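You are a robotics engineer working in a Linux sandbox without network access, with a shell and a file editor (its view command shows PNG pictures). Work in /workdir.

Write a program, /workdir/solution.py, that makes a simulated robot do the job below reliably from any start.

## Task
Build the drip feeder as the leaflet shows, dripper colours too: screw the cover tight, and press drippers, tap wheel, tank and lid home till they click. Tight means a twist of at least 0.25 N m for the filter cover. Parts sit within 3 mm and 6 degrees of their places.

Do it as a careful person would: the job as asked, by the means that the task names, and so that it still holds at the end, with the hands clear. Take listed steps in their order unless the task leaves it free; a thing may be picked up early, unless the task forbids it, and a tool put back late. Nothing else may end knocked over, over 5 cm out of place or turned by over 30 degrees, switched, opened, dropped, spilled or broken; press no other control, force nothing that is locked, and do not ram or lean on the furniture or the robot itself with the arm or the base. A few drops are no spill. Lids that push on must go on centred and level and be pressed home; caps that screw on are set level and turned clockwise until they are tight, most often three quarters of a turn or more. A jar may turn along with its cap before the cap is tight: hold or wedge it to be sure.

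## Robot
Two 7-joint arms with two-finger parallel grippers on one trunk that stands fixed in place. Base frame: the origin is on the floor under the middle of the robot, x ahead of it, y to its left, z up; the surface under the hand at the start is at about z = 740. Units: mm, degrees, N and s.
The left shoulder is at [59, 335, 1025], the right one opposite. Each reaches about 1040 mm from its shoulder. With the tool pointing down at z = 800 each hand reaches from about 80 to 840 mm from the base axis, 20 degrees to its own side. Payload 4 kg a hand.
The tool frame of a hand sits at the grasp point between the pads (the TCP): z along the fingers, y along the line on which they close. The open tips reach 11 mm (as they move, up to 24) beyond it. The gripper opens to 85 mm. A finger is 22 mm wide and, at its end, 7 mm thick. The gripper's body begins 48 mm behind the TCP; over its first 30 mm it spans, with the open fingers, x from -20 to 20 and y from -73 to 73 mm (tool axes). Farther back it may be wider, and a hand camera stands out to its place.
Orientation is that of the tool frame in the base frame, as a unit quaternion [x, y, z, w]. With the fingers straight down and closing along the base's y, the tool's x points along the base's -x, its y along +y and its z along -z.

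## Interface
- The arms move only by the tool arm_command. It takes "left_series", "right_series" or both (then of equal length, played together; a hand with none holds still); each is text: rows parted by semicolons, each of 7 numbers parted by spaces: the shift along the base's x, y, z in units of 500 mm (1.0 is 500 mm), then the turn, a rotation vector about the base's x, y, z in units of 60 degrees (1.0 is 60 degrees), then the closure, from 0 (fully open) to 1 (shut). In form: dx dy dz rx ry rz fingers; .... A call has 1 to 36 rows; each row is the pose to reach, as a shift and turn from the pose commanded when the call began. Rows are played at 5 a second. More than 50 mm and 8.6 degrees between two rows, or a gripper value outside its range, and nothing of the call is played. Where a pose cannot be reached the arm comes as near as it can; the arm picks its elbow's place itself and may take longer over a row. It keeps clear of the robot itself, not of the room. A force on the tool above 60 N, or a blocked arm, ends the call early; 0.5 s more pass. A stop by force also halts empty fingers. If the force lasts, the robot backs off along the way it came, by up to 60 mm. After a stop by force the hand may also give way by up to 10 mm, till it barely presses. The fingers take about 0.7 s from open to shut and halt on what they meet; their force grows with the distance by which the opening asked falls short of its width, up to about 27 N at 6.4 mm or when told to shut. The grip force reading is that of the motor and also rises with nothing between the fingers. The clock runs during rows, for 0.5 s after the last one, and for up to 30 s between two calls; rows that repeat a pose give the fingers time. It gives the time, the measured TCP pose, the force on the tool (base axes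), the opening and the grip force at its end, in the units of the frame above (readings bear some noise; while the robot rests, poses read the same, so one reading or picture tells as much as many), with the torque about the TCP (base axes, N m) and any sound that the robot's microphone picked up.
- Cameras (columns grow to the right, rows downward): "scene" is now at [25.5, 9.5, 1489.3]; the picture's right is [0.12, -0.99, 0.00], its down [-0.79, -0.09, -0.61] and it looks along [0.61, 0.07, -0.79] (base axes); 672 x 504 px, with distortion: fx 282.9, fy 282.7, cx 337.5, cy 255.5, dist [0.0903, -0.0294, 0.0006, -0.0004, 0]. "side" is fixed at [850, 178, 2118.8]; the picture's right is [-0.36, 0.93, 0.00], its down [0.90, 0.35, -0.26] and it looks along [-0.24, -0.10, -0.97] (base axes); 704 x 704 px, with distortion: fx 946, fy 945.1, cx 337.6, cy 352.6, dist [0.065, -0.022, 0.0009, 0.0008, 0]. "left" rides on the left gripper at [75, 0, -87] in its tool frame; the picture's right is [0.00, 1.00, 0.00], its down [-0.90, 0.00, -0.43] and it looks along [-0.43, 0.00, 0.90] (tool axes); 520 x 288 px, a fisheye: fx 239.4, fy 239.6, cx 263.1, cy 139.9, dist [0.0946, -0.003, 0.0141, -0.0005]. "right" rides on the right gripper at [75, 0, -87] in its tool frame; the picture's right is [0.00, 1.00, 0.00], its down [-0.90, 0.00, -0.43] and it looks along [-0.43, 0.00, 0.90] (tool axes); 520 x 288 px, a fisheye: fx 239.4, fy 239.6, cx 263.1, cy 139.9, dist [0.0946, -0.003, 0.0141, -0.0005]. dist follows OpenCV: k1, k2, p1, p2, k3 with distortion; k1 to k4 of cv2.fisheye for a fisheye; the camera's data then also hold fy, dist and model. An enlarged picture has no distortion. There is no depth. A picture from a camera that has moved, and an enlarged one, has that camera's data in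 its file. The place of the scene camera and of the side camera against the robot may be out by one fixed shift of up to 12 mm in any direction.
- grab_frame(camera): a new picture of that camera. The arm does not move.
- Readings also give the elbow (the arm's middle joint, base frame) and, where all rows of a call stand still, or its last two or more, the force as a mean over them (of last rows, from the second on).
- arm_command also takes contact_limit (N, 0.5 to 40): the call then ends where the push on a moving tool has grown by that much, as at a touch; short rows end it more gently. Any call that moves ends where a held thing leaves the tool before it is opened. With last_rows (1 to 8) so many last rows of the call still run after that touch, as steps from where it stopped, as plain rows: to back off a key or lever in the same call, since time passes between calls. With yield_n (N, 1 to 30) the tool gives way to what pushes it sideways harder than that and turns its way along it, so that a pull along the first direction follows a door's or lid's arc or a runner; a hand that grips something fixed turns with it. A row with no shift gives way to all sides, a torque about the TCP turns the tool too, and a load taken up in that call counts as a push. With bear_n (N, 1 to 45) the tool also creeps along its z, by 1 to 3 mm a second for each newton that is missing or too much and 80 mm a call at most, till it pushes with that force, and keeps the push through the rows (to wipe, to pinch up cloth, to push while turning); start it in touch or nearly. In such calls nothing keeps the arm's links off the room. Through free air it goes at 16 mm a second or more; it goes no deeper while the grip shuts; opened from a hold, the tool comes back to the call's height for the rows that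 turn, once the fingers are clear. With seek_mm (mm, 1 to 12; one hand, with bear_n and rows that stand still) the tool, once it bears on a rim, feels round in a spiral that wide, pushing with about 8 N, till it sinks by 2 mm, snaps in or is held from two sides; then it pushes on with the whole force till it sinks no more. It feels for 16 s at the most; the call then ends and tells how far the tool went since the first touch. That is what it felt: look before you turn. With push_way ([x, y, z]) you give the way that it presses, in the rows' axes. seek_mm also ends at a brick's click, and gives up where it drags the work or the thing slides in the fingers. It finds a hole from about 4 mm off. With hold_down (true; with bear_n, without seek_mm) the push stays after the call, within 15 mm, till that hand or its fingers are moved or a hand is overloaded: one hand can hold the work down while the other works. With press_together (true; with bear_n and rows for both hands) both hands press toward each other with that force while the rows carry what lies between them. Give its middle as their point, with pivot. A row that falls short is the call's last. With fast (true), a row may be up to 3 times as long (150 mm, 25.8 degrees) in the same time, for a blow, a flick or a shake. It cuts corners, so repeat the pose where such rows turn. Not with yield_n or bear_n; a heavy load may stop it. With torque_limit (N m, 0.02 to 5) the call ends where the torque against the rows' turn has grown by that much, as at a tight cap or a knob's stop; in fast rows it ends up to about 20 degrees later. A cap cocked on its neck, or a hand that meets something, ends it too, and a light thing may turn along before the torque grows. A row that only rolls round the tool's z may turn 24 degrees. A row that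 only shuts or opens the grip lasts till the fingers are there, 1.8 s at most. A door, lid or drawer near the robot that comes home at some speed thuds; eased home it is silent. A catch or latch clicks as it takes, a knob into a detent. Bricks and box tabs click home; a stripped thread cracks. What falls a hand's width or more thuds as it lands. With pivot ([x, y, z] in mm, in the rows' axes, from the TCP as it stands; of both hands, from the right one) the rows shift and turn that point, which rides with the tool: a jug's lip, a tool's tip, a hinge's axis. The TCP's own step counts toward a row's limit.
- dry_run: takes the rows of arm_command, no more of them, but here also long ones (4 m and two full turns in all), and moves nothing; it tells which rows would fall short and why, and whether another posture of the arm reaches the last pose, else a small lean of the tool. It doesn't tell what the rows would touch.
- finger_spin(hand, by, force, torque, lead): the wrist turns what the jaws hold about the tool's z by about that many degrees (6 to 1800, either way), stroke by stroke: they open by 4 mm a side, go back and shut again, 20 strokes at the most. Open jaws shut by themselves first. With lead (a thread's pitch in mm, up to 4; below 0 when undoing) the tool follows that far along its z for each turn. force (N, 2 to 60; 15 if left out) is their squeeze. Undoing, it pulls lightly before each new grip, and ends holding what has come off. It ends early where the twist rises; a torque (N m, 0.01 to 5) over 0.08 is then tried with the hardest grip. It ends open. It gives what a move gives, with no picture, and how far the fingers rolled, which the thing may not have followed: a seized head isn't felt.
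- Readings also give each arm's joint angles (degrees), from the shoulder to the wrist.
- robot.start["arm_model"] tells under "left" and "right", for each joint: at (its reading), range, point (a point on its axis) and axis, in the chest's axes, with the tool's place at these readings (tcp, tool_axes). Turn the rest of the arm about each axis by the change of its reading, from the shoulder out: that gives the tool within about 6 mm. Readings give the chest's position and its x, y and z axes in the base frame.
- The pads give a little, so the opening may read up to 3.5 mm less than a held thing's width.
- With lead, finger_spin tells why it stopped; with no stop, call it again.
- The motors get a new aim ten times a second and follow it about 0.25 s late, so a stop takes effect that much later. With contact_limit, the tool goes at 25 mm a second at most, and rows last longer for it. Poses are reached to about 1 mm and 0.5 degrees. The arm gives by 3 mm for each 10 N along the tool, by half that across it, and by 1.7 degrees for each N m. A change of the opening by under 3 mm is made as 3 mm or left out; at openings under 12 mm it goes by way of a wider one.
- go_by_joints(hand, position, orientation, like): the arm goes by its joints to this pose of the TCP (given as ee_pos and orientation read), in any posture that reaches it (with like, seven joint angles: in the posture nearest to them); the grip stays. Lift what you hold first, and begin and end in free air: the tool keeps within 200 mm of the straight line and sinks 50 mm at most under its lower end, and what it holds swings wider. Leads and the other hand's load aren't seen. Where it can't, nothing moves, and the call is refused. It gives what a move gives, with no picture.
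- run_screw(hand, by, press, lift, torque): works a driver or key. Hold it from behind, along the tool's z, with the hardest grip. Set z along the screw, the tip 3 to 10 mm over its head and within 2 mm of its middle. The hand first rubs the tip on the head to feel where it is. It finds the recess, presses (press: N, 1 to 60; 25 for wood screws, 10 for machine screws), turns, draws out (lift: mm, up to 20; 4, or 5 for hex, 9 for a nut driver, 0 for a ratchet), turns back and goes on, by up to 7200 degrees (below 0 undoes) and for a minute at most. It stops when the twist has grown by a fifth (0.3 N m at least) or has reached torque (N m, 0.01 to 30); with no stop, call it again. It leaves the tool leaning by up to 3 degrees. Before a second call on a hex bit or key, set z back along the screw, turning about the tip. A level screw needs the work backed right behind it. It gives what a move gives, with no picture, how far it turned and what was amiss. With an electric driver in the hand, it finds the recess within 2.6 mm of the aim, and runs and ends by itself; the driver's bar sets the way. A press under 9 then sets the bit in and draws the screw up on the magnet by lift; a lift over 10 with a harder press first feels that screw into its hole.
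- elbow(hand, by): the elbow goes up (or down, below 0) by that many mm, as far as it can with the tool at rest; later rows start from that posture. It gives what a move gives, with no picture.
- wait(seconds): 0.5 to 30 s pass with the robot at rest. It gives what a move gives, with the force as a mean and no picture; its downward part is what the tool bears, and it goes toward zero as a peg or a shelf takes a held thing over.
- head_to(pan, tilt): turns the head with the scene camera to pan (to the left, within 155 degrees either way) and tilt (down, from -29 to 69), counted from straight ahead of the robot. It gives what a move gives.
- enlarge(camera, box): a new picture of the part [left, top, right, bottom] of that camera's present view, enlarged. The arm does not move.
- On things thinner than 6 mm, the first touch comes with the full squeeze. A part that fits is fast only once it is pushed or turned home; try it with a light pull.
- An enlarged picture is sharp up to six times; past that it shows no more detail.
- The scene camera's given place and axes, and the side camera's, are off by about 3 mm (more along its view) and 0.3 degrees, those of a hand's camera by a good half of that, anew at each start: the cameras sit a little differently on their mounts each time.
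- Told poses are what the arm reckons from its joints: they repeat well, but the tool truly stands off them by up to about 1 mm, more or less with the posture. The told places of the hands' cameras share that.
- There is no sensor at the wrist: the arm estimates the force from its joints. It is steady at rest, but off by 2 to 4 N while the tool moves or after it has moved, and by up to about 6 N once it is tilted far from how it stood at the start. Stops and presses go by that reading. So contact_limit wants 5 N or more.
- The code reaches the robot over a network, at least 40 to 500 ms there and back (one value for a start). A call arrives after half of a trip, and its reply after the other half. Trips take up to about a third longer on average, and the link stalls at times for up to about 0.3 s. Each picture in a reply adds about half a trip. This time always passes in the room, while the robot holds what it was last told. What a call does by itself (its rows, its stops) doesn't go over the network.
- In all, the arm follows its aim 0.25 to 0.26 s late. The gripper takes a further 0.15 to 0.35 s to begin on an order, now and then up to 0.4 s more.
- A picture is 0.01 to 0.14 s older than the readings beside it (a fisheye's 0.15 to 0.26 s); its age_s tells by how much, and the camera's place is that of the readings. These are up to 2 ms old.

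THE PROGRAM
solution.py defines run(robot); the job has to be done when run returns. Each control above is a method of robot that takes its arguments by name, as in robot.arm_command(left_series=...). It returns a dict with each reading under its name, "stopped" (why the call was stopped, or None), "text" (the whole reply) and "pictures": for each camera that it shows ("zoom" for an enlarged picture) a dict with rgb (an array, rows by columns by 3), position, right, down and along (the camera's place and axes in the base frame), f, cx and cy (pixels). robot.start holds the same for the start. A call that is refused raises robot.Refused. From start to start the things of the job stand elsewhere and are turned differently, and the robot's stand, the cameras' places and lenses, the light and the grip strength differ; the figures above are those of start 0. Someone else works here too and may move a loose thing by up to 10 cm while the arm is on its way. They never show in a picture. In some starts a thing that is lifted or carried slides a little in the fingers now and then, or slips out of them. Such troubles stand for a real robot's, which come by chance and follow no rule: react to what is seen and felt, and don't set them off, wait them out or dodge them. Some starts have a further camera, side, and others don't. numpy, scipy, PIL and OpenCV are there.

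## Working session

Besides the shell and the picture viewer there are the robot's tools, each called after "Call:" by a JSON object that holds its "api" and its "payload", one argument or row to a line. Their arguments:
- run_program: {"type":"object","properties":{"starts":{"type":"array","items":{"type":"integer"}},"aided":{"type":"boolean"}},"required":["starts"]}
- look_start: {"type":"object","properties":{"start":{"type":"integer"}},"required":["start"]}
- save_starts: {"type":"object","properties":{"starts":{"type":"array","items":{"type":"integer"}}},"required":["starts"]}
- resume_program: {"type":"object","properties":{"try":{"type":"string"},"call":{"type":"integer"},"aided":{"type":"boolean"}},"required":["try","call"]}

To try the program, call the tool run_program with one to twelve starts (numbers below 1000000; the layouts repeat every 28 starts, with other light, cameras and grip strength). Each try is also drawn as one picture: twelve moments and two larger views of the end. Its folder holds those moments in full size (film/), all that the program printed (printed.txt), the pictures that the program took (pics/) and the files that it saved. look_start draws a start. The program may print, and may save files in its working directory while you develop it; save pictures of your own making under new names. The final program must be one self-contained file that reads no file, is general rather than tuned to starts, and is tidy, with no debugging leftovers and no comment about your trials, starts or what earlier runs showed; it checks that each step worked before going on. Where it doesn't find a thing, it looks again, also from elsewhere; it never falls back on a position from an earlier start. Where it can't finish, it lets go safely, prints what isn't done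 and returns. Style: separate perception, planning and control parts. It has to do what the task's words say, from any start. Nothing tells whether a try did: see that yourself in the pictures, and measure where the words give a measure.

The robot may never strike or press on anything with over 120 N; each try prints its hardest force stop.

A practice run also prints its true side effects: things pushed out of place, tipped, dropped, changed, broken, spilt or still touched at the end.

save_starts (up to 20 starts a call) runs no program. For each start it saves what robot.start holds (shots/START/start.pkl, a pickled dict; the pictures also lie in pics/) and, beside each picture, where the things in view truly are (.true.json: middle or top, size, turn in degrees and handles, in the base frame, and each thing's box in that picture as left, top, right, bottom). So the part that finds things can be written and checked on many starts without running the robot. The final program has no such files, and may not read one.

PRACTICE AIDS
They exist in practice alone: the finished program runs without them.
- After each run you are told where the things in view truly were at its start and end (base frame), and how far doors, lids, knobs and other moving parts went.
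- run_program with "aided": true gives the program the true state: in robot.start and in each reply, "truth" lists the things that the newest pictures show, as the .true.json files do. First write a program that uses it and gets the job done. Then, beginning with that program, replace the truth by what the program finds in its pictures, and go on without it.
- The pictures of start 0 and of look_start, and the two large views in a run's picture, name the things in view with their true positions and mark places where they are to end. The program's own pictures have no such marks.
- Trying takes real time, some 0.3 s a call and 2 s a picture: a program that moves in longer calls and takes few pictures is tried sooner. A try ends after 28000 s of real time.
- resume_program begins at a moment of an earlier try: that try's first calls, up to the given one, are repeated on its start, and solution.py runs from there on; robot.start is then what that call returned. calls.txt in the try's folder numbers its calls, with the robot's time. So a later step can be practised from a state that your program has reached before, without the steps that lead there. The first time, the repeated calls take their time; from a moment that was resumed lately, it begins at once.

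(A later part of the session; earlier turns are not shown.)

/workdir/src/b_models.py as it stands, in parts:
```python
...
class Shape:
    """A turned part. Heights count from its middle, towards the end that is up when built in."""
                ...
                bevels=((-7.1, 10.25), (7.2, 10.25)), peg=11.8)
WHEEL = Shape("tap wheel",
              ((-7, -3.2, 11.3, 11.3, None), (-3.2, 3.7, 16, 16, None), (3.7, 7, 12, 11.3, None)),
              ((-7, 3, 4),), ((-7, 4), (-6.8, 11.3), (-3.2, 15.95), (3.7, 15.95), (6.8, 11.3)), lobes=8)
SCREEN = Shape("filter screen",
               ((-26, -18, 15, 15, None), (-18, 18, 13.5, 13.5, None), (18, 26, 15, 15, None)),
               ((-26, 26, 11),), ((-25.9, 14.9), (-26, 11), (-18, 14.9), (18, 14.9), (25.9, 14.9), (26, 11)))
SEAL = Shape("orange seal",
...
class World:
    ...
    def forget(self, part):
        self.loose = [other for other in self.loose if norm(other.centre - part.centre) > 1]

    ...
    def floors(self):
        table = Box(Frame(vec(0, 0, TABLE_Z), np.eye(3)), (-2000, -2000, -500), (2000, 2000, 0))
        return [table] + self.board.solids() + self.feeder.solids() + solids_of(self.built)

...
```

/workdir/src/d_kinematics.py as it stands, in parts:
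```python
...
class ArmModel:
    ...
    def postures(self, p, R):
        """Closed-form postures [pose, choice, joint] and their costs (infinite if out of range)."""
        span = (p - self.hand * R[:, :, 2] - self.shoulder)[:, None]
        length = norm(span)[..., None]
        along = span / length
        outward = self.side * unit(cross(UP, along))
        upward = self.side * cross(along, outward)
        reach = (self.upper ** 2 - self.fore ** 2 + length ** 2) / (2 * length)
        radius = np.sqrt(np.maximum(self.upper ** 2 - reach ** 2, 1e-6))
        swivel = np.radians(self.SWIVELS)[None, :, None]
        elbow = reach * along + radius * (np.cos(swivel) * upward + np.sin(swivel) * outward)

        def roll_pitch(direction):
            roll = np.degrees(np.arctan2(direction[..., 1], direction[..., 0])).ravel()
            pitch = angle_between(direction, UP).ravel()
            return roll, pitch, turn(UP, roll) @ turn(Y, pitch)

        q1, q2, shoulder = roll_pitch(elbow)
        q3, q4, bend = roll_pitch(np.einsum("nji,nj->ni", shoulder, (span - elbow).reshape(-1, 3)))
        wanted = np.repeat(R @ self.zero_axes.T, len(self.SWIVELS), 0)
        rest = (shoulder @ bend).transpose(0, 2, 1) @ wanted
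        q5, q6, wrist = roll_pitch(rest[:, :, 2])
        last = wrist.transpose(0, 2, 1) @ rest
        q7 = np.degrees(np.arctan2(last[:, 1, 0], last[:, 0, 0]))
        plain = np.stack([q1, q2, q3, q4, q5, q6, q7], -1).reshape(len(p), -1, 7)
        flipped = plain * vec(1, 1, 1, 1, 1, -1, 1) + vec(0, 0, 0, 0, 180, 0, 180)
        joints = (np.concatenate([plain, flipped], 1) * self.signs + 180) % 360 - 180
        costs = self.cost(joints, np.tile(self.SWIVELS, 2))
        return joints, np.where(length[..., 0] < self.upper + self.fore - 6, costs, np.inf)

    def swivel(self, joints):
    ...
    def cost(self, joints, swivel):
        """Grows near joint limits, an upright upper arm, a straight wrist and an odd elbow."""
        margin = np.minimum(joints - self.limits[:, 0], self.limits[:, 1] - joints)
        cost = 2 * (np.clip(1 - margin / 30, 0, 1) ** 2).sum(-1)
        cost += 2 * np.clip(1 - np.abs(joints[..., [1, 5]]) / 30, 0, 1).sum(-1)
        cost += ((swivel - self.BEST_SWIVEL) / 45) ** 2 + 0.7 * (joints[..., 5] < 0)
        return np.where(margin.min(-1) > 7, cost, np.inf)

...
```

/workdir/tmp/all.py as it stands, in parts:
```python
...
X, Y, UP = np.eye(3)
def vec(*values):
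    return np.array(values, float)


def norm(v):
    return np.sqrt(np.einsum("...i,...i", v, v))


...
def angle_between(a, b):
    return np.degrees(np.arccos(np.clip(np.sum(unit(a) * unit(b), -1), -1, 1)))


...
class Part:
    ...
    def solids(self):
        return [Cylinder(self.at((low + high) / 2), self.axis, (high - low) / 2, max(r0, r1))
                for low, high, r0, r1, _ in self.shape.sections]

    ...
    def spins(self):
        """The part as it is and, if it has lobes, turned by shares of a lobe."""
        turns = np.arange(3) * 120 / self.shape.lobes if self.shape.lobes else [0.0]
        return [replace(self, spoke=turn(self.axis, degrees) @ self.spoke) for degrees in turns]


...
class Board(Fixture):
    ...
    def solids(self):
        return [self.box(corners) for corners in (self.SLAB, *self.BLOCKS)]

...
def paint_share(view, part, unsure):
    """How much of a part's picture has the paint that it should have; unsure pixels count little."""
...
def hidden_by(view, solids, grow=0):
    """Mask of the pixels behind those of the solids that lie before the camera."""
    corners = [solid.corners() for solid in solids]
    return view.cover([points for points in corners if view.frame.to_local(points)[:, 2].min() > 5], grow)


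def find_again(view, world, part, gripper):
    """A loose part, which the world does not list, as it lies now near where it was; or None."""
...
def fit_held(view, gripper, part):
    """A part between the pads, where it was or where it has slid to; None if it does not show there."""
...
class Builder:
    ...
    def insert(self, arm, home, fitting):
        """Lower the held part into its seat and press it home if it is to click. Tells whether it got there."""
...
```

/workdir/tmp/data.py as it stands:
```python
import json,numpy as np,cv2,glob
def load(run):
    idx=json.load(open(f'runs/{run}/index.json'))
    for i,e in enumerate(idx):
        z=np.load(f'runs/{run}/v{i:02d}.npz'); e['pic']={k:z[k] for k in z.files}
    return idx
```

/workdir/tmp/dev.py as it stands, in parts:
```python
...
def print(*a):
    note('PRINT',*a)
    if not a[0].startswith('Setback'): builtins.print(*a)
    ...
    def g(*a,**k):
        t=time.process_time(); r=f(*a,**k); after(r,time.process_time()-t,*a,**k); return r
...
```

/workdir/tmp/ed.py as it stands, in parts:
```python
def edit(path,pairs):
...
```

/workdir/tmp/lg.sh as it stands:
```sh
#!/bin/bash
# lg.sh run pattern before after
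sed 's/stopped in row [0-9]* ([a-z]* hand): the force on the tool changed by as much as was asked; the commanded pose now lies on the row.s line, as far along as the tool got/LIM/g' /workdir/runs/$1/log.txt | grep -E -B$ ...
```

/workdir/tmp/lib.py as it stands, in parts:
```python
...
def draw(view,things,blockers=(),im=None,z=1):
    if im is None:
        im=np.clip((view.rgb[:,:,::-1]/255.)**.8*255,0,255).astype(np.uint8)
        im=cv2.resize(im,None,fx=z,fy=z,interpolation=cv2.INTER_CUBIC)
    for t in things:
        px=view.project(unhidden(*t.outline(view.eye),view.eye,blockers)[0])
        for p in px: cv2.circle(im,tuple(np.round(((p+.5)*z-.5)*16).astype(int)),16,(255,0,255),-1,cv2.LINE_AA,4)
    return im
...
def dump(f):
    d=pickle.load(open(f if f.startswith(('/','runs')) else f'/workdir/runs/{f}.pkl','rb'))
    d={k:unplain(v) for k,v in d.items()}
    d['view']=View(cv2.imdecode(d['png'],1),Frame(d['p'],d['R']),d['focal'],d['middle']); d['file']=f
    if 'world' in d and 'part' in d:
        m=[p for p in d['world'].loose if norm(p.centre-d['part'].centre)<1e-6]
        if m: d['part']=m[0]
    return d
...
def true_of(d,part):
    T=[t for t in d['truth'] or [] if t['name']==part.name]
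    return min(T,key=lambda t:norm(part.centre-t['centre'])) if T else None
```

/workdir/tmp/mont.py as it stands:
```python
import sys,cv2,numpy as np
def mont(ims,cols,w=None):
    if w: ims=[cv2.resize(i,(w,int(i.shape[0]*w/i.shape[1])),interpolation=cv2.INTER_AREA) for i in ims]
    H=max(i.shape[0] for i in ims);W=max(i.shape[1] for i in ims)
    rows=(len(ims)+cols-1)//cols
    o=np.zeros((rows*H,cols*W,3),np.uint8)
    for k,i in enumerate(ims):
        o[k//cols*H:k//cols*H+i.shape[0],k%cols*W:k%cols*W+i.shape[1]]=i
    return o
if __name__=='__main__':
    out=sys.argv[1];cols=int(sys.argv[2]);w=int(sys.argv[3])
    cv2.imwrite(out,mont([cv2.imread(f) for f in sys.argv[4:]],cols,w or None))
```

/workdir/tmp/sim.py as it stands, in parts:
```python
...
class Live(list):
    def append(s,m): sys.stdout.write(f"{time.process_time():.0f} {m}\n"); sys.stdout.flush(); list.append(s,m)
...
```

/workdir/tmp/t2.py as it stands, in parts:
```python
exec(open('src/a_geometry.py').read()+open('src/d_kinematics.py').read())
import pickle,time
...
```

View /workdir/tmp/m.png

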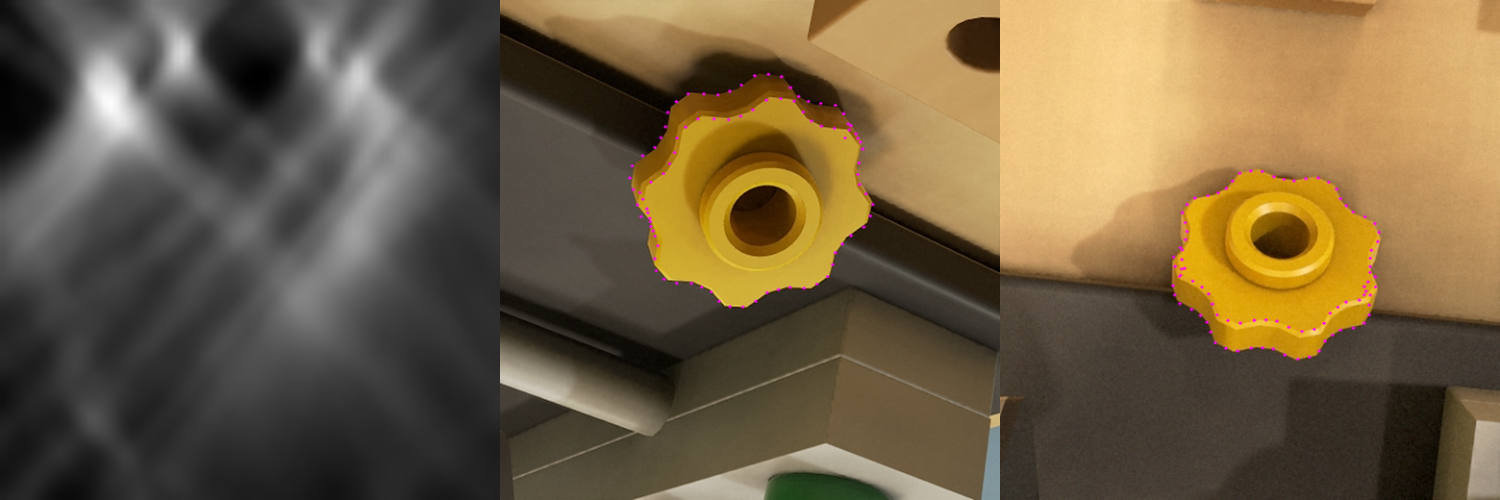

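```bash
cd /workdir && cat > tmp/e.py <<'E'
import sys; sys.path.insert(0,'/workdir/tmp')
from ed import edit
edit('b_models.py',[(('WHEEL = Shape(','SCREEN = Shape('),'''WHEEL = Shape("tap wheel",
              ((-7, -3.2, 7.8, 8, None), (-3.2, 3.7, 16, 16, None), (3.7, 7, 12, 11.3, None)),
              ((-7, 3, 4.5),),
              ((-6.1, 4.5), (-7.4, 5.5), (-7.4, 7.4), (-3.2, 15.95), (3.7, 15.95), (6.8, 11.3)),
              bevels=((-6.7, 8),), lobes=8)
''')])
edit('d_kinematics.py',[('''        costs = self.cost(joints, np.tile(self.SWIVELS, 2))
        return joints, np.where(length[..., 0] < self.upper + self.fore - 6, costs, np.inf)
''','''        elbow_room = norm(span + vec(0, 2 * self.shoulder[1], 0))   # from the wrist to the other arm's shoulder
        costs = self.cost(joints, np.tile(self.SWIVELS, 2)) + np.clip(270 - elbow_room, 0, None) / 25
        return joints, np.where((length[..., 0] < self.upper + self.fore - 6) & (elbow_room > 190), costs, np.inf)
'''.replace('elbow_room','room'))])
E
cat tmp/ed.py; python3 tmp/e.py; sed -n '/^WHEEL/,/^SEAL/p' src/b_models.py; cat > tmp/t35.py <<'E'
from lib import *
import lib
rl=lib.refine_loose; ims=[]
def f(view,world,part,*a):
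    e,r=rl(view,world,part,*a); L.append((e,r)); return e,r
lib.refine_loose=f
for n in sys.argv[1:]:
    d=dump(n); w=d['world']; p=d['part']; w.forget(p); L=[]
    find_again(d['view'],w,p,d['gripper']); L.sort(key=lambda x:-x[0])
    t=true_of(d,L[0][1] if L else p) or dict(centre=p.centre,tilt=-1)
    print(n,p.name,'tilt',t['tilt'],'|',*[f"{e:.0f} s{r.score:.2f} t{angle_between(r.axis,UP):.0f} d{norm(r.centre-t['centre']):.0f} |" for e,r in L[:5]])
    ims+=[draw(d['view'],[r for e,r in L[:1]],w.floors())]
ims+=[0*ims[0]]*(-len(ims)%4)
cv2.imwrite('tmp/m.jpg',np.vstack([np.hstack([cv2.resize(i,(400,400)) for i in ims[k:k+4]]) for k in range(0,len(ims),4)]))
E
python3 tmp/t35.py 018_start11/d0{50,52,53,54,55,75,77,97}
```

```text
def edit(path,pairs):
    path=path if '/' in path else '/workdir/src/'+path
    s=open(path).read()
    for a,b in pairs:
        if isinstance(a,tuple):
            i=s.index(a[0]); j=s.index(a[1],i) if a[1] else len(s); s=s[:i]+b+s[j:]
        else:
            assert s.count(a)==1,(s.count(a),a); s=s.replace(a,b)
    open(path,'w').write(s)
WHEEL = Shape("tap wheel",
              ((-7, -3.2, 7.8, 8, None), (-3.2, 3.7, 16, 16, None), (3.7, 7, 12, 11.3, None)),
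              ((-7, 3, 4.5),),
              ((-6.1, 4.5), (-7.4, 5.5), (-7.4, 7.4), (-3.2, 15.95), (3.7, 15.95), (6.8, 11.3)),
              bevels=((-6.7, 8),), lobes=8)
SCREEN = Shape("filter screen",
               ((-26, -18, 15, 15, None), (-18, 18, 13.5, 13.5, None), (18, 26, 15, 15, None)),
               ((-26, 26, 11),), ((-25.9, 14.9), (-26, 11), (-18, 14.9), (18, 14.9), (25.9, 14.9), (26, 11)))
SEAL = Shape("orange seal",
018_start11/d050 tap wheel tilt 0 | 174 s0.70 t0 d2 | 174 s0.70 t0 d2 | 173 s0.70 t0 d2 | 172 s0.70 t0 d2 | 97 s0.58 t15 d3 |
018_start11/d052 tap wheel tilt 138 | 147 s0.71 t140 d2 | 147 s0.71 t140 d2 | 55 s0.41 t78 d8 | 53 s0.35 t100 d9 | 52 s0.39 t80 d9 |
018_start11/d053 tap wheel tilt 138 | 141 s0.71 t137 d1 | 141 s0.71 t137 d1 | 118 s0.64 t45 d1 | 74 s0.49 t32 d4 | 64 s0.47 t148 d3 |
018_start11/d054 tap wheel tilt 180 | 236 s0.87 t180 d1 | 155 s0.70 t178 d2 | 134 s0.61 t0 d1 | 127 s0.64 t173 d2 | 54 s0.42 t48 d7 |
018_start11/d055 tap wheel tilt 180 | 193 s0.80 t179 d3 | 105 s0.53 t0 d3 | 37 s0.34 t57 d10 | 37 s0.34 t143 d5 | 35 s0.30 t0 d5 |
018_start11/d075 tap wheel tilt 180 | 177 s0.77 t179 d2 | 95 s0.51 t0 d2 | 95 s0.51 t0 d2 | 60 s0.43 t161 d6 | 41 s0.36 t50 d9 |
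018_start11/d077 tap wheel tilt 180 | 198 s0.82 t180 d1 | 182 s0.78 t179 d1 | 165 s0.74 t179 d2 | 120 s0.57 t0 d1 | 120 s0.57 t0 d1 |
018_start11/d097 tap wheel tilt 180 | 189 s0.80 t179 d1 | 153 s0.72 t178 d3 | 114 s0.56 t0 d1 | 114 s0.56 t0 d1 | 114 s0.56 t0 d1 |
```

```bash
cd /workdir && for s in 10 2; do echo "--- $s"; tmp/lg.sh 018_start$s 'not to be made out' 12 6 200; done; echo --- 17;  tmp/lg.sh 018_start17 'not where it was' 4 3 200 | grep -v '^  #'; echo --- 17b;  tmp/lg.sh 018_start17 'come to rest' 24 0 170; echo --- 11;  tmp/lg.sh 018_start11 'come to rest' 18 0 170
```

```text
--- 10
 d93 seated filter cover [-0.5  0.4  1.1] lean 1.41 err [ 0.3 -1.   0.8] tilt 0/1
 d94 upright filter cover [-0.3  0.6 -0.1] hit 229 sup 0.54 err [ 0.6 -0.8 -0.4] tilt 0/0
== feed tank fit left c1.4 at [744.  210.7 771.2] ax [ 0.7  0.  -0.7] mid [-7.1 -0.  23.3] open 70.0 z [ 0.2  0.6 -0.8] gz [-0.4 -0.6 -0.7] 0.8s
  #338 t685 l 10 p [717.3 151.2 838.3] F [-5.2 -0.4 -0.8] Tz -0.36 o 69.9 g 0.1
 d95 again feed tank moved [ 5.3  1.6 -1.2] ax [-0.56, -0.82, 0.1] s 0.6 err [ 1.3  0.3 -0.9] tilt 84/84
  #340 t687 l 2 p [722.3 154.3 837. ] F [-2.3  0.3 -1.1] Tz -0.32 o 69.9 g 0.1
  #341 t689 l 3 p [731.3 176.4 805.7] F [-2.6 -1.3 -1.3] Tz -0.27 o 69.9 g 0.1
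  #342 t691 l 7 contact_limit=8 p [739.9 194.6 784.7] F [-3.2 -0.3 -0.7] Tz -0.25 o 69.9 g 0.1
  #343 t692 l 3 p [739.8 194.4 784.7] F [-4.   0.1  2.1] Tz -0.32 o 53.2 g 29.5
  #344 t694 l 5 p [740.2 194.4 834. ] F [-3.9 -1.5 -1.4] Tz -0.48 o 53.2 g 29.3
  #346 t699 l 21 p [598.  -36.6 947.8] F [-0.7  0.4  2.3] Tz 0.07 o 53.2 g 29.7
 d96 held NONE err [-0.4 -0.7  0.4] tilt 1/0
PRINT Setback: the feed tank is not to be made out in the fingers.
  #348 t702 r wait seconds=1 p [ 379.9 -560.   999.7] F [0.4 0.9 0.4] Tz 0.06 o 38.3 g 0.1
 d97 held NONE err [-0.3 -0.6  0.3] tilt 1/0
  #351 t708 l 25 p [339.1  -7.6 804.4] F [-2.5 -1.7 -2.1] Tz 0.17 o 53.2 g 29.2
  #352 t710 l 6 contact_limit=6 p [339.3  -7.8 782.6] F [-3.1 -0.2 -2.2] Tz -0.07 o 53.2 g 29.5
  #353 t712 l 3 p [339.4  -7.9 782.6] F [-3.1 -0.3 -1.7] Tz -0.06 o 69.1 g 0.0
  #354 t714 l 7 p [315.5 -16.6 838.1] F [-2.4 -1.1 -1.9] Tz -0.25 o 69.1 g 0.1
--- 2
 d93 seated filter cover [0.1 0.6 1.2] lean 1.28 err [-0.1  1.6  0.6] tilt 0/1
 d94 upright filter cover [-0.2  0.4 -0.1] hit 299 sup 0.7 err [-0.4  1.3 -0.7] tilt 0/0
== feed tank fit left c1.6 at [604.2 326.8 776.2] ax [ 0.7 -0.  -0.7] mid [-7.1 -0.  23.3] open 70.0 z [-0.1 -0.8 -0.6] gz [ 0.5  0.5 -0.7] 0.5s
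  #313 t632 l 12 p [613.7 405.2 827.1] F [ 1.3 -1.  -0.2] Tz 0.09 o 69.2 g 0.0
 d95 again feed tank moved [-5.5 17.2 -0.9] ax [0.11, 0.99, -0.13] s 0.39 err [-0.3 16.   2.3] tilt 97/98
  #315 t634 l 2 p [607.8 422.2 826.7] F [ 0.1  0.9 -1.3] Tz 0.21 o 69.2 g 0.1
  #316 t635 l 3 p [603.7 390.2 801.4] F [-1.5 -0.6 -1.2] Tz 0.4 o 69.2 g 0.1
  #317 t637 l 7 contact_limit=8 p [601.8 366.5 783.7] F [ 0.1  0.2 -0.9] Tz 0.47 o 69.2 g 0.2
  #318 t639 l 3 p [601.7 366.6 783.7] F [ 0.2  0.3 -1. ] Tz 0.48 o 53.2 g 27.5
  #319 t641 l 5 p [601.3 366.3 833.9] F [ 0.1 -0.1 -1.9] Tz 0.14 o 53.2 g 27.9
  #321 t648 l 33 p [583.   -0.8 946.7] F [ 1.1  1.1 -0.8] Tz 0.12 o 53.2 g 28.0
 d96 held NONE err [-3.2 -1.5 17.3] tilt 2/0
PRINT Setback: the feed tank is not to be made out in the fingers.
  #323 t651 r wait seconds=1 p [ 380.1 -560.2 1000.6] F [ 1.2 -0.6 -1.5] Tz 0.04 o 35.7 g 0.0
 d97 held NONE err [-3.3 -1.8 17.1] tilt 2/0
  #326 t656 l 21 p [370.9  18.6 803.6] F [-1.2  0.9 -1. ] Tz 0.46 o 53.2 g 26.7
  #327 t658 l 6 contact_limit=6 p [371.3  19.1 781.9] F [0.  2.8 0.1] Tz 0.57 o 53.2 g 27.8
  #328 t660 l 3 p [371.3  19.1 781.9] F [ 0.1  2.7 -0.3] Tz 0.59 o 69.5 g 0.1
  #329 t662 l 7 p [383.5  40.6 836.8] F [-0.7  1.  -2.4] Tz 0.12 o 69.5 g 0.0
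--- 17
== feed tank fit left c1.9 at [630.4 438.9 776.7] ax [ 0.8  0.  -0.5] mid [-8.4 -0.  19.7] open 70.0 z [-0.2  0.5 -0.8] gz [-0.3 -0.8 -0.5] 1.0s
  WAYPOINTS
 d115 again feed tank NONE err [-9.6 12.9  3.7] tilt 97/90
PRINT Setback: the feed tank is not where it was.
 d116 survey 1/2 1s [86]
--
 d117 survey 1/1 3s [46]
== feed tank fit left c1.5 at [634.3 433.2 775.3] ax [ 0.5 -0.  -0.8] mid [-5.3  0.  26.7] open 70.0 z [ 0.2  0.7 -0.6] gz [ 0.5 -0.3 -0.8] 0.7s
 d118 again feed tank NONE err [-5.7  7.2  2.3] tilt 97/77
PRINT Setback: the feed tank is not where it was.
 d119 survey 1/2 2s [87]
--- 17b
  #337 t505 r 25 p [353.4  65.6 813.8] F [-1.6  0.4  3.4] Tz 0.26 o 36.7 g 0.1
 d44 again red dripper moved [-1.   2.8  0.1] ax [-0.32, 0.95, -0.0] s 0.73 err [-0.5  2.2  0.2] tilt 90/90
  #339 t507 r 2 p [352.6  68.1 813.7] F [-1.4 -1.   3.6] Tz 0.24 o 36.7 g 0.0
  #340 t508 r 3 p [361.6  41.9 785.9] F [ 0.2  1.2 -1.3] Tz 0.08 o 36.7 g 0.2
  #341 t510 r 8 contact_limit=8 p [368.2  21.1 764.3] F [-0.2  0.8  0.9] Tz 0.05 o 36.7 g 0.0
  #342 t512 r 3 p [368.1  21.4 764.7] F [-0.5 -0.2  2.3] Tz 0.1 o 20.5 g 29.4
  #343 t514 r 5 p [368.7  21.  814.7] F [-1.7 -0.9  0. ] Tz 0.15 o 20.5 g 29.4
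  #345 t518 r 20 p [518.6  25.  846.4] F [ 1.5  1.1 -2.5] Tz 0.09 o 20.5 g 29.4
 d45 held slid [ 3.4  0.3 -2.5] swung [ 0.  14.5  0. ] s 0.74 err [0.3 0.1 6.3] tilt 0/15
 d46 mate (array([ 0.9,  2.6, -1. ]), 0.0) hit 1218 sup 0.78
 d47 mate (array([ 0.2, -0.9,  1.4]), -0.0) hit 370 sup 0.76
  #350 t521 r 6 p [520.3  30.1 845.7] F [ 0.2 -4.2 -2.4] Tz -0.09 o 20.5 g 29.6
 d48 held slid [-0.1 -0.1  0.1] swung [-0.4  0.2 -0.2] s 0.77 err [-0.3  1.9  6.2] tilt 15/0
 d49 mate (array([-0.3,  0.8, -1.6]), -0.1) hit 1365 sup 0.76
 d50 mate (array([ 0.3, -0.6,  1.1]), 0.1) hit 379 sup 0.71
  #354 t523 r 3 p [519.6  30.3 830.6] F [-0.4 -0.4 -1. ] Tz -0.06 o 20.5 g 29.0
 d51 held slid [-1.9 -0.2  2.8] swung [0.1 0.1 0.1] s 0.73 err [-0.3  1.8  2.7] tilt 14/0
 d52 mate (array([-0. ,  0.5, -0.5]), -0.0) hit 1262 sup 0.74
 d53 mate (array([ 0. , -0.4,  1. ]), 0.0) hit 383 sup 0.71
  #358 t526 r 2 p [519.3  30.  834.7] F [-1.4 -0.3 -0.9] Tz -0.15 o 20.5 g 29.7
 d54 held slid [ 2.   0.1 -2.9] swung [-0.4  0.1 -0.2] s 0.76 err [-0.5  2.6  6.2] tilt 15/0
 d55 mate (array([-0.4,  0.5, -1.3]), -0.1) hit 1294 sup 0.74
 d56 mate (array([ 0.3, -0.5,  1.2]), 0.1) hit 375 sup 0.7
  #362 t528 r 2 p [519.8  30.2 830.6] F [-0.4  0.7 -2.6] Tz 0.05 o 20.5 g 30.2
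PRINT Setback: the red dripper does not come to rest over its place.
--- 11
  #593 t1199 l 5 p [539.3 289.1 834.5] F [ 1.6  1.  -1.5] Tz -0.13 o 58.8 g 27.1
  #595 t1204 l 19 p [590.7  55.6 865.1] F [0.6 1.7 0.9] Tz 0.03 o 58.8 g 26.6
 d133 held slid [ 5.7 -0.1  5.4] swung [  0.4 -16.9   0.1] s 0.56 err [-7.3  1.5 -5.2] tilt 1/17
 d134 mate (array([ 1. , -0.4,  0.3]), -0.3) hit 1491 sup 0.73
 d135 mate (array([ 0.2, -0.2, -0.8]), -0.1) hit 287 sup 0.68
  #600 t1209 l 8 p [602.8  56.3 869.2] F [ 1.   0.8 -0.8] Tz -0.09 o 58.8 g 27.0
 d136 held slid [-6.8 -0.  -3.8] swung [-0.4 17.1 -0.1] s 0.65 err [ 0.1 -0.2 -1. ] tilt 17/17
 d137 mate (array([0.1, 0.5, 0.5]), 0.2) hit 1773 sup 0.7
 d138 mate (array([-0.2,  1.1, -0.8]), -0.0) hit 256 sup 0.71
  #605 t1215 l 7 p [591.9  55.8 867.1] F [ 0.3  1.3 -0.2] Tz -0.15 o 58.8 g 26.4
 d139 held slid [ 7.5 -0.1  3.9] swung [ -0.5 -14.3   0.1] s 0.59 err [-7.8 -1.7 -5.3] tilt 0/14
 d140 mate (array([ 0.2, -1. ,  1.2]), 0.1) hit 1673 sup 0.71
 d141 mate (array([ 0.1,  0.2, -0.6]), -0.3) hit 263 sup 0.7
  #610 t1220 l 6 p [602.9  57.4 868.5] F [1.3 1.1 1.3] Tz 0.08 o 58.8 g 27.2
 d142 held slid [-6.6  0.2  0.5] swung [-0.1 15.8 -0.2] s 0.6 err [-2.2 -0.5 -5.9] tilt 14/16
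 d143 mate (array([-0.2, -0.2,  0.3]), 0.3) hit 1762 sup 0.69
 d144 mate (array([-0.1,  1. , -1. ]), -0.2) hit 288 sup 0.79
  #615 t1225 l 6 p [591.9  55.7 871.5] F [ 1.1  1.7 -0.7] Tz -0.02 o 58.8 g 26.9
PRINT Setback: the filter cover does not come to rest over its place.
```

```bash
cd /workdir && R=runs/018_start; python3 tmp/mont.py tmp/m.png 4 400 ${R}10/d095.jpg ${R}10/d096.jpg ${R}2/d095.jpg ${R}2/d096.jpg ${R}17/d115.jpg ${R}17/d118.jpg ${R}17/d045.jpg ${R}17/d048.jpg ${R}17/d051.jpg ${R}11/d133.jpg ${R}11/d136.jpg ${R}11/d142.jpg
```

```text
(no output)
```

View /workdir/tmp/m.png

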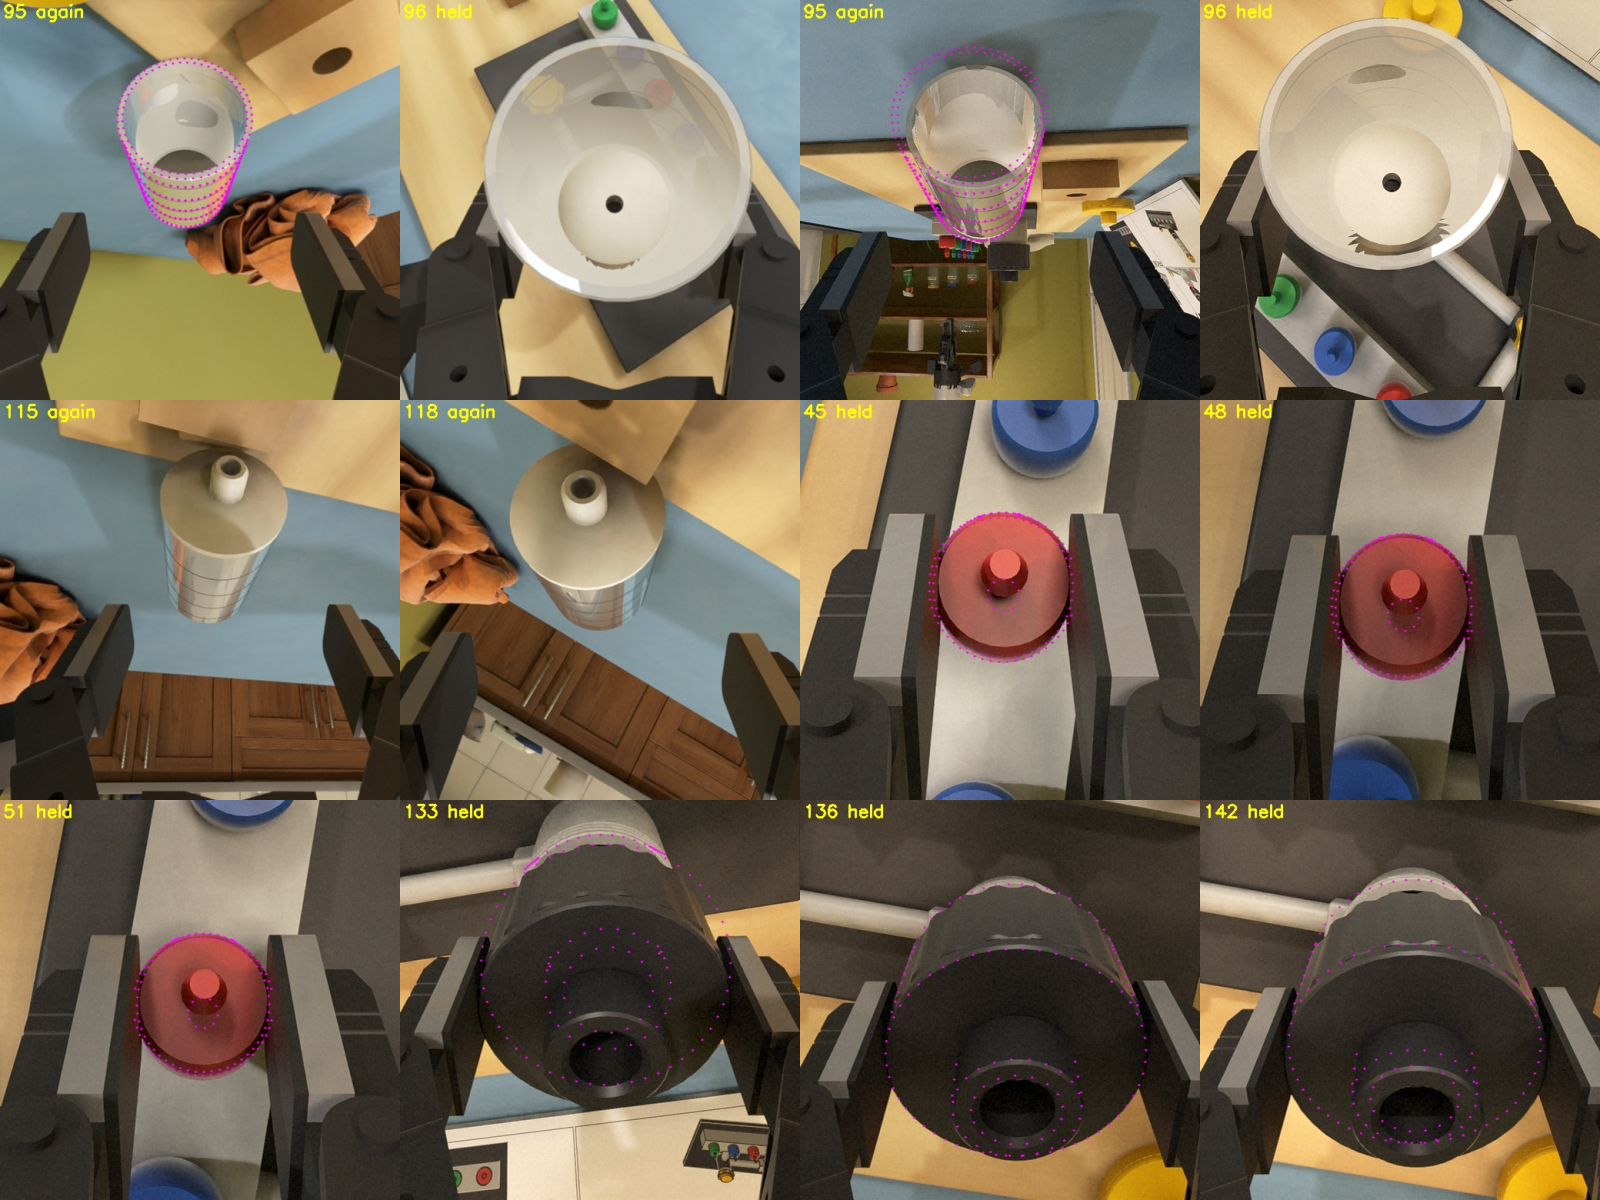

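```bash
cd /workdir && cat > tmp/t42.py <<'E'
# held-fit hypotheses
from lib import *
import lib
fe=lib.fit_edges; ims=[]
def f(*a,**k):
    r=fe(*a,**k); L.append(r); return r
lib.fit_edges=f
for n in sys.argv[1:]:
    d=dump(n); p=d['part']; g=d['gripper']; v=d['view']; L=[]
    r=fit_held(v,g,p); t=true_of(d,p); per=len(p.spins())+1; F=L[per-1::per]; un=hidden_by(v,g.solids())
    ev=lambda x:x.hit*x.support*(.5+paint_share(v,x.thing,un))
    s=lambda x:f"e{ev(x):.0f} h{x.hit:.0f} m{x.missed:.0f} p{paint_share(v,x.thing,un):.2f} t{angle_between(x.thing.axis,UP):.0f} d{norm(x.thing.centre-t['centre']):.1f}"
    near=min(F,key=lambda x:norm(x.thing.centre-t['centre'])+abs(angle_between(x.thing.axis,UP)-t['tilt'])/3)
    print(n,p.name,'tilt',t['tilt'],'| first',s(F[0]),'| best',s(max(F,key=ev)),'| truest',s(near))
    ims+=[draw(v,[F[0].thing],g.solids()),draw(v,[near.thing],g.solids())]
ims+=[0*ims[0]]*(-len(ims)%4)
cv2.imwrite('tmp/m.jpg',np.vstack([np.hstack([cv2.resize(i,(450,450)) for i in ims[k:k+4]]) for k in range(0,len(ims),4)]))
E
python3 tmp/t42.py 018_start10/d096 018_start17/d045 018_start11/d133 018_start11/d139
```

```text
018_start10/d096 feed tank tilt 1 | first e34 h127 m423 p0.68 t0 d0.8 | best e59 h168 m392 p0.66 t1 d3.0 | truest e34 h127 m423 p0.68 t0 d0.8
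018_start17/d045 red dripper tilt 0 | first e114 h112 m33 p0.82 t1 d0.9 | best e141 h132 m26 p0.78 t15 d6.3 | truest e114 h112 m33 p0.82 t1 d0.9
018_start11/d133 filter cover tilt 1 | first e198 h272 m174 p0.69 t1 d1.6 | best e220 h275 m141 p0.71 t17 d9.1 | truest e198 h272 m174 p0.69 t1 d1.6
018_start11/d139 filter cover tilt 0 | first e219 h287 m156 p0.68 t2 d1.3 | best e256 h305 m121 p0.67 t14 d9.6 | truest e219 h287 m156 p0.68 t2 d1.3
```

View /workdir/tmp/m.jpg

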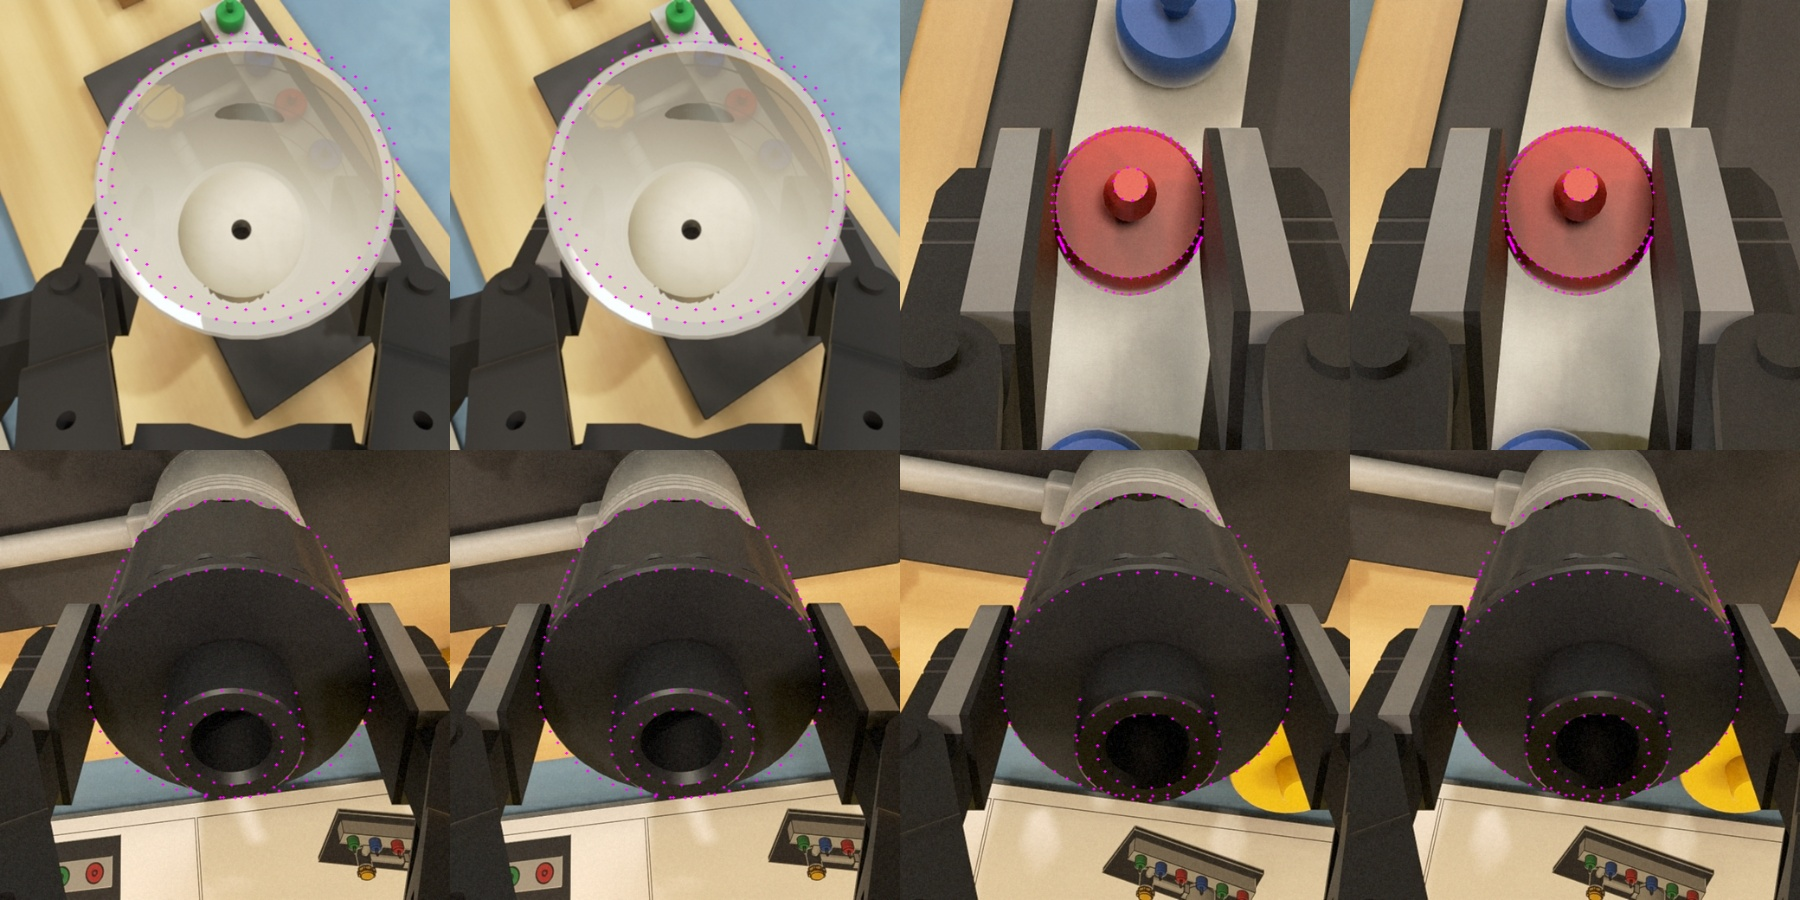

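```bash
cd /workdir && python3 tmp/t35.py 018_start17/d115 018_start17/d118 018_start2/d095 018_start10/d095; grep -h 'again feed tank' runs/01[5-8]_start*/log.txt | cut -c1-150; grep -A12 'd118' runs/018_start17/log.txt | grep -v '^  #' | cut -c1-200
```

```text
018_start17/d115 feed tank tilt 97 | 154 s0.29 t90 d16 | 121 s0.25 t90 d4 | 106 s0.23 t90 d12 | 86 s0.20 t90 d8 | 67 s0.21 t118 d56 |
018_start17/d118 feed tank tilt 97 | 148 s0.29 t90 d4 | 136 s0.28 t90 d27 | 90 s0.22 t90 d16 | 84 s0.21 t90 d30 | 83 s0.21 t76 d38 |
018_start2/d095 feed tank tilt 97 | 277 s0.39 t98 d16 | 98 s0.23 t90 d66 | 86 s0.21 t90 d61 | 85 s0.22 t90 d59 | 44 s0.14 t90 d80 |
018_start10/d095 feed tank tilt 84 | 636 s0.60 t84 d2 | 190 s0.29 t90 d6 | 118 s0.25 t90 d38 | 37 s0.20 t121 d81 | 36 s0.15 t105 d60 |
 d122 again feed tank moved [-1.7  0.8  0.1] ax [-0.15, -0.99, -0.0] s 0.75 err [ 0.7  0.6 -0.2] tilt 90/90
 d127 again feed tank moved [-11.5   5.8  -3.1] ax [0.35, 0.94, 0.0] s 0.78 err [ 0.2  0.8 -0.3] tilt 90/90
 d129 again feed tank moved [-0.3 -0.5 -0.8] ax [0.35, 0.94, 0.0] s 0.68 err [-0.5  0.4 -1. ] tilt 90/90
 d101 again feed tank moved [ 3.8 -0.5 -0.5] ax [-1.0, 0.0, -0.0] s 0.66 err [ 1.1 -0.4 -0.7] tilt 90/90
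 d122 again feed tank moved [ 1.7 -1.8  0.2] ax [1.0, -0.06, 0.0] s 0.85 err [ 2.1 -0.4 -0. ] tilt 90/90
 d127 again feed tank moved [ 3.1  7.9 -2. ] ax [-0.87, 0.49, 0.0] s 0.83 err [0.1 0.1 0.5] tilt 90/90
 d129 again feed tank NONE err [-0.6 -0.5 -0.2] tilt 90/90
 d132 again feed tank moved [-13.9   9.6  -0.9] ax [-0.87, 0.49, 0.0] s 0.36 err [-14.3   9.1  -0.6] tilt 90/90
 d133 again feed tank moved [14.3 -9.1  0.9] ax [-0.87, 0.49, 0.0] s 0.76 err [-0.  -0.1  0.3] tilt 90/90
 d134 again feed tank moved [ 0.2 -0.1  0. ] ax [-0.87, 0.5, 0.0] s 0.79 err [ 0.2 -0.2  0.3] tilt 90/90
 d139 again feed tank moved [ 0.3  2.7 -1.6] ax [-1.0, 0.0, -0.0] s 0.8 err [-0.2 -1.2 -0.1] tilt 90/90
 d141 again feed tank moved [ 1.   0.6 -0.4] ax [-1.0, 0.0, -0.0] s 0.71 err [-0.7 -0.6 -0.7] tilt 90/90
 d97 again feed tank moved [ 1.5  0.2 -0.8] ax [0.08, 1.0, 0.0] s 0.66 err [ 0.7 -1.1 -1.2] tilt 90/90
 d95 again feed tank moved [ 5.3  1.6 -1.2] ax [-0.56, -0.82, 0.1] s 0.6 err [ 1.3  0.3 -0.9] tilt 84/84
 d98 again feed tank moved [-1.4 -1.4 -4.9] ax [-0.94, -0.33, 0.0] s 0.69 err [-0.4 -1.7 -1. ] tilt 90/90
 d100 again feed tank moved [ 1.5  0.3 -0.9] ax [-0.94, -0.34, 0.0] s 0.71 err [-0.1 -0.4 -1.1] tilt 90/90
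 d168 again feed tank moved [ 0.8 -0.7 -0.3] ax [0.45, 0.89, -0.0] s 0.65 err [-0.8 -0.2 -0.6] tilt 91/90
 d112 again feed tank moved [0.6 2.3 1.2] ax [-0.6, -0.8, -0.0] s 0.86 err [-0.   1.5  0.8] tilt 90/90
 d115 again feed tank NONE err [-9.6 12.9  3.7] tilt 97/90
 d118 again feed tank NONE err [-5.7  7.2  2.3] tilt 97/77
 d121 again feed tank moved [ 1.2 -0.4  0.4] ax [-0.17, 0.98, -0.13] s 0.72 err [-0.  -0.1  0.1] tilt 97/97
 d102 again feed tank moved [-1.1 -3.1  0.1] ax [0.99, -0.14, -0.0] s 0.79 err [-0.5  0.9 -0.2] tilt 90/90
 d95 again feed tank moved [-5.5 17.2 -0.9] ax [0.11, 0.99, -0.13] s 0.39 err [-0.3 16.   2.3] tilt 97/98
 d98 again feed tank moved [ -7.7 -13.7  -5.8] ax [0.47, 0.88, -0.0] s 0.75 err [-0.5  0.4 -0.1] tilt 90/90
 d100 again feed tank moved [ 1.9 -0.3 -0.9] ax [0.48, 0.88, 0.0] s 0.76 err [-0.2  0.6 -0.2] tilt 90/90
 d97 again feed tank moved [-1.2 -1.6 -2. ] ax [-0.06, -1.0, 0.0] s 0.69 err [-2.  -0.5 -1.1] tilt 90/90
 d103 again feed tank moved [ 2.3 -0.5 -0.4] ax [1.0, 0.08, -0.0] s 0.9 err [-0.2  0.3 -0.7] tilt 90/90
 d104 again feed tank moved [-2.2  2.9 -3.3] ax [0.0, 1.0, -0.0] s 0.86 err [ 0.1  0.1 -0.5] tilt 90/90
 d105 again feed tank moved [-0.9 -0.7 -1. ] ax [0.0, 1.0, 0.0] s 0.67 err [-0.8 -0.5 -1.4] tilt 90/90
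 d110 again feed tank moved [-0.9 -1.2 -0.4] ax [0.49, -0.87, 0.0] s 0.81 err [ 1.  -0.8 -0.6] tilt 90/90
 d91 again feed tank moved [-2.1  1.6 -1.1] ax [0.05, 1.0, -0.0] s 0.66 err [-1.1  0.3 -1.4] tilt 90/90
 d118 again feed tank NONE err [-5.7  7.2  2.3] tilt 97/77
PRINT Setback: the feed tank is not where it was.
 d119 survey 1/2 2s [87]
 d120 survey 1/1 3s [73]
== feed tank fit left c2.6 at [638.8 426.3 772.7] ax [ 0.8 -0.  -0.5] mid [ 8.4 -0.   8.8] open 70.0 z [ 0.6 -0.5 -0.6] gz [ 0.1 -0.8 -0.5] 0.9s
 d121 again feed tank moved [ 1.2 -0.4  0.4] ax [-0.17, 0.98, -0.13] s 0.72 err [-0.  -0.1  0.1] tilt 97/97
```

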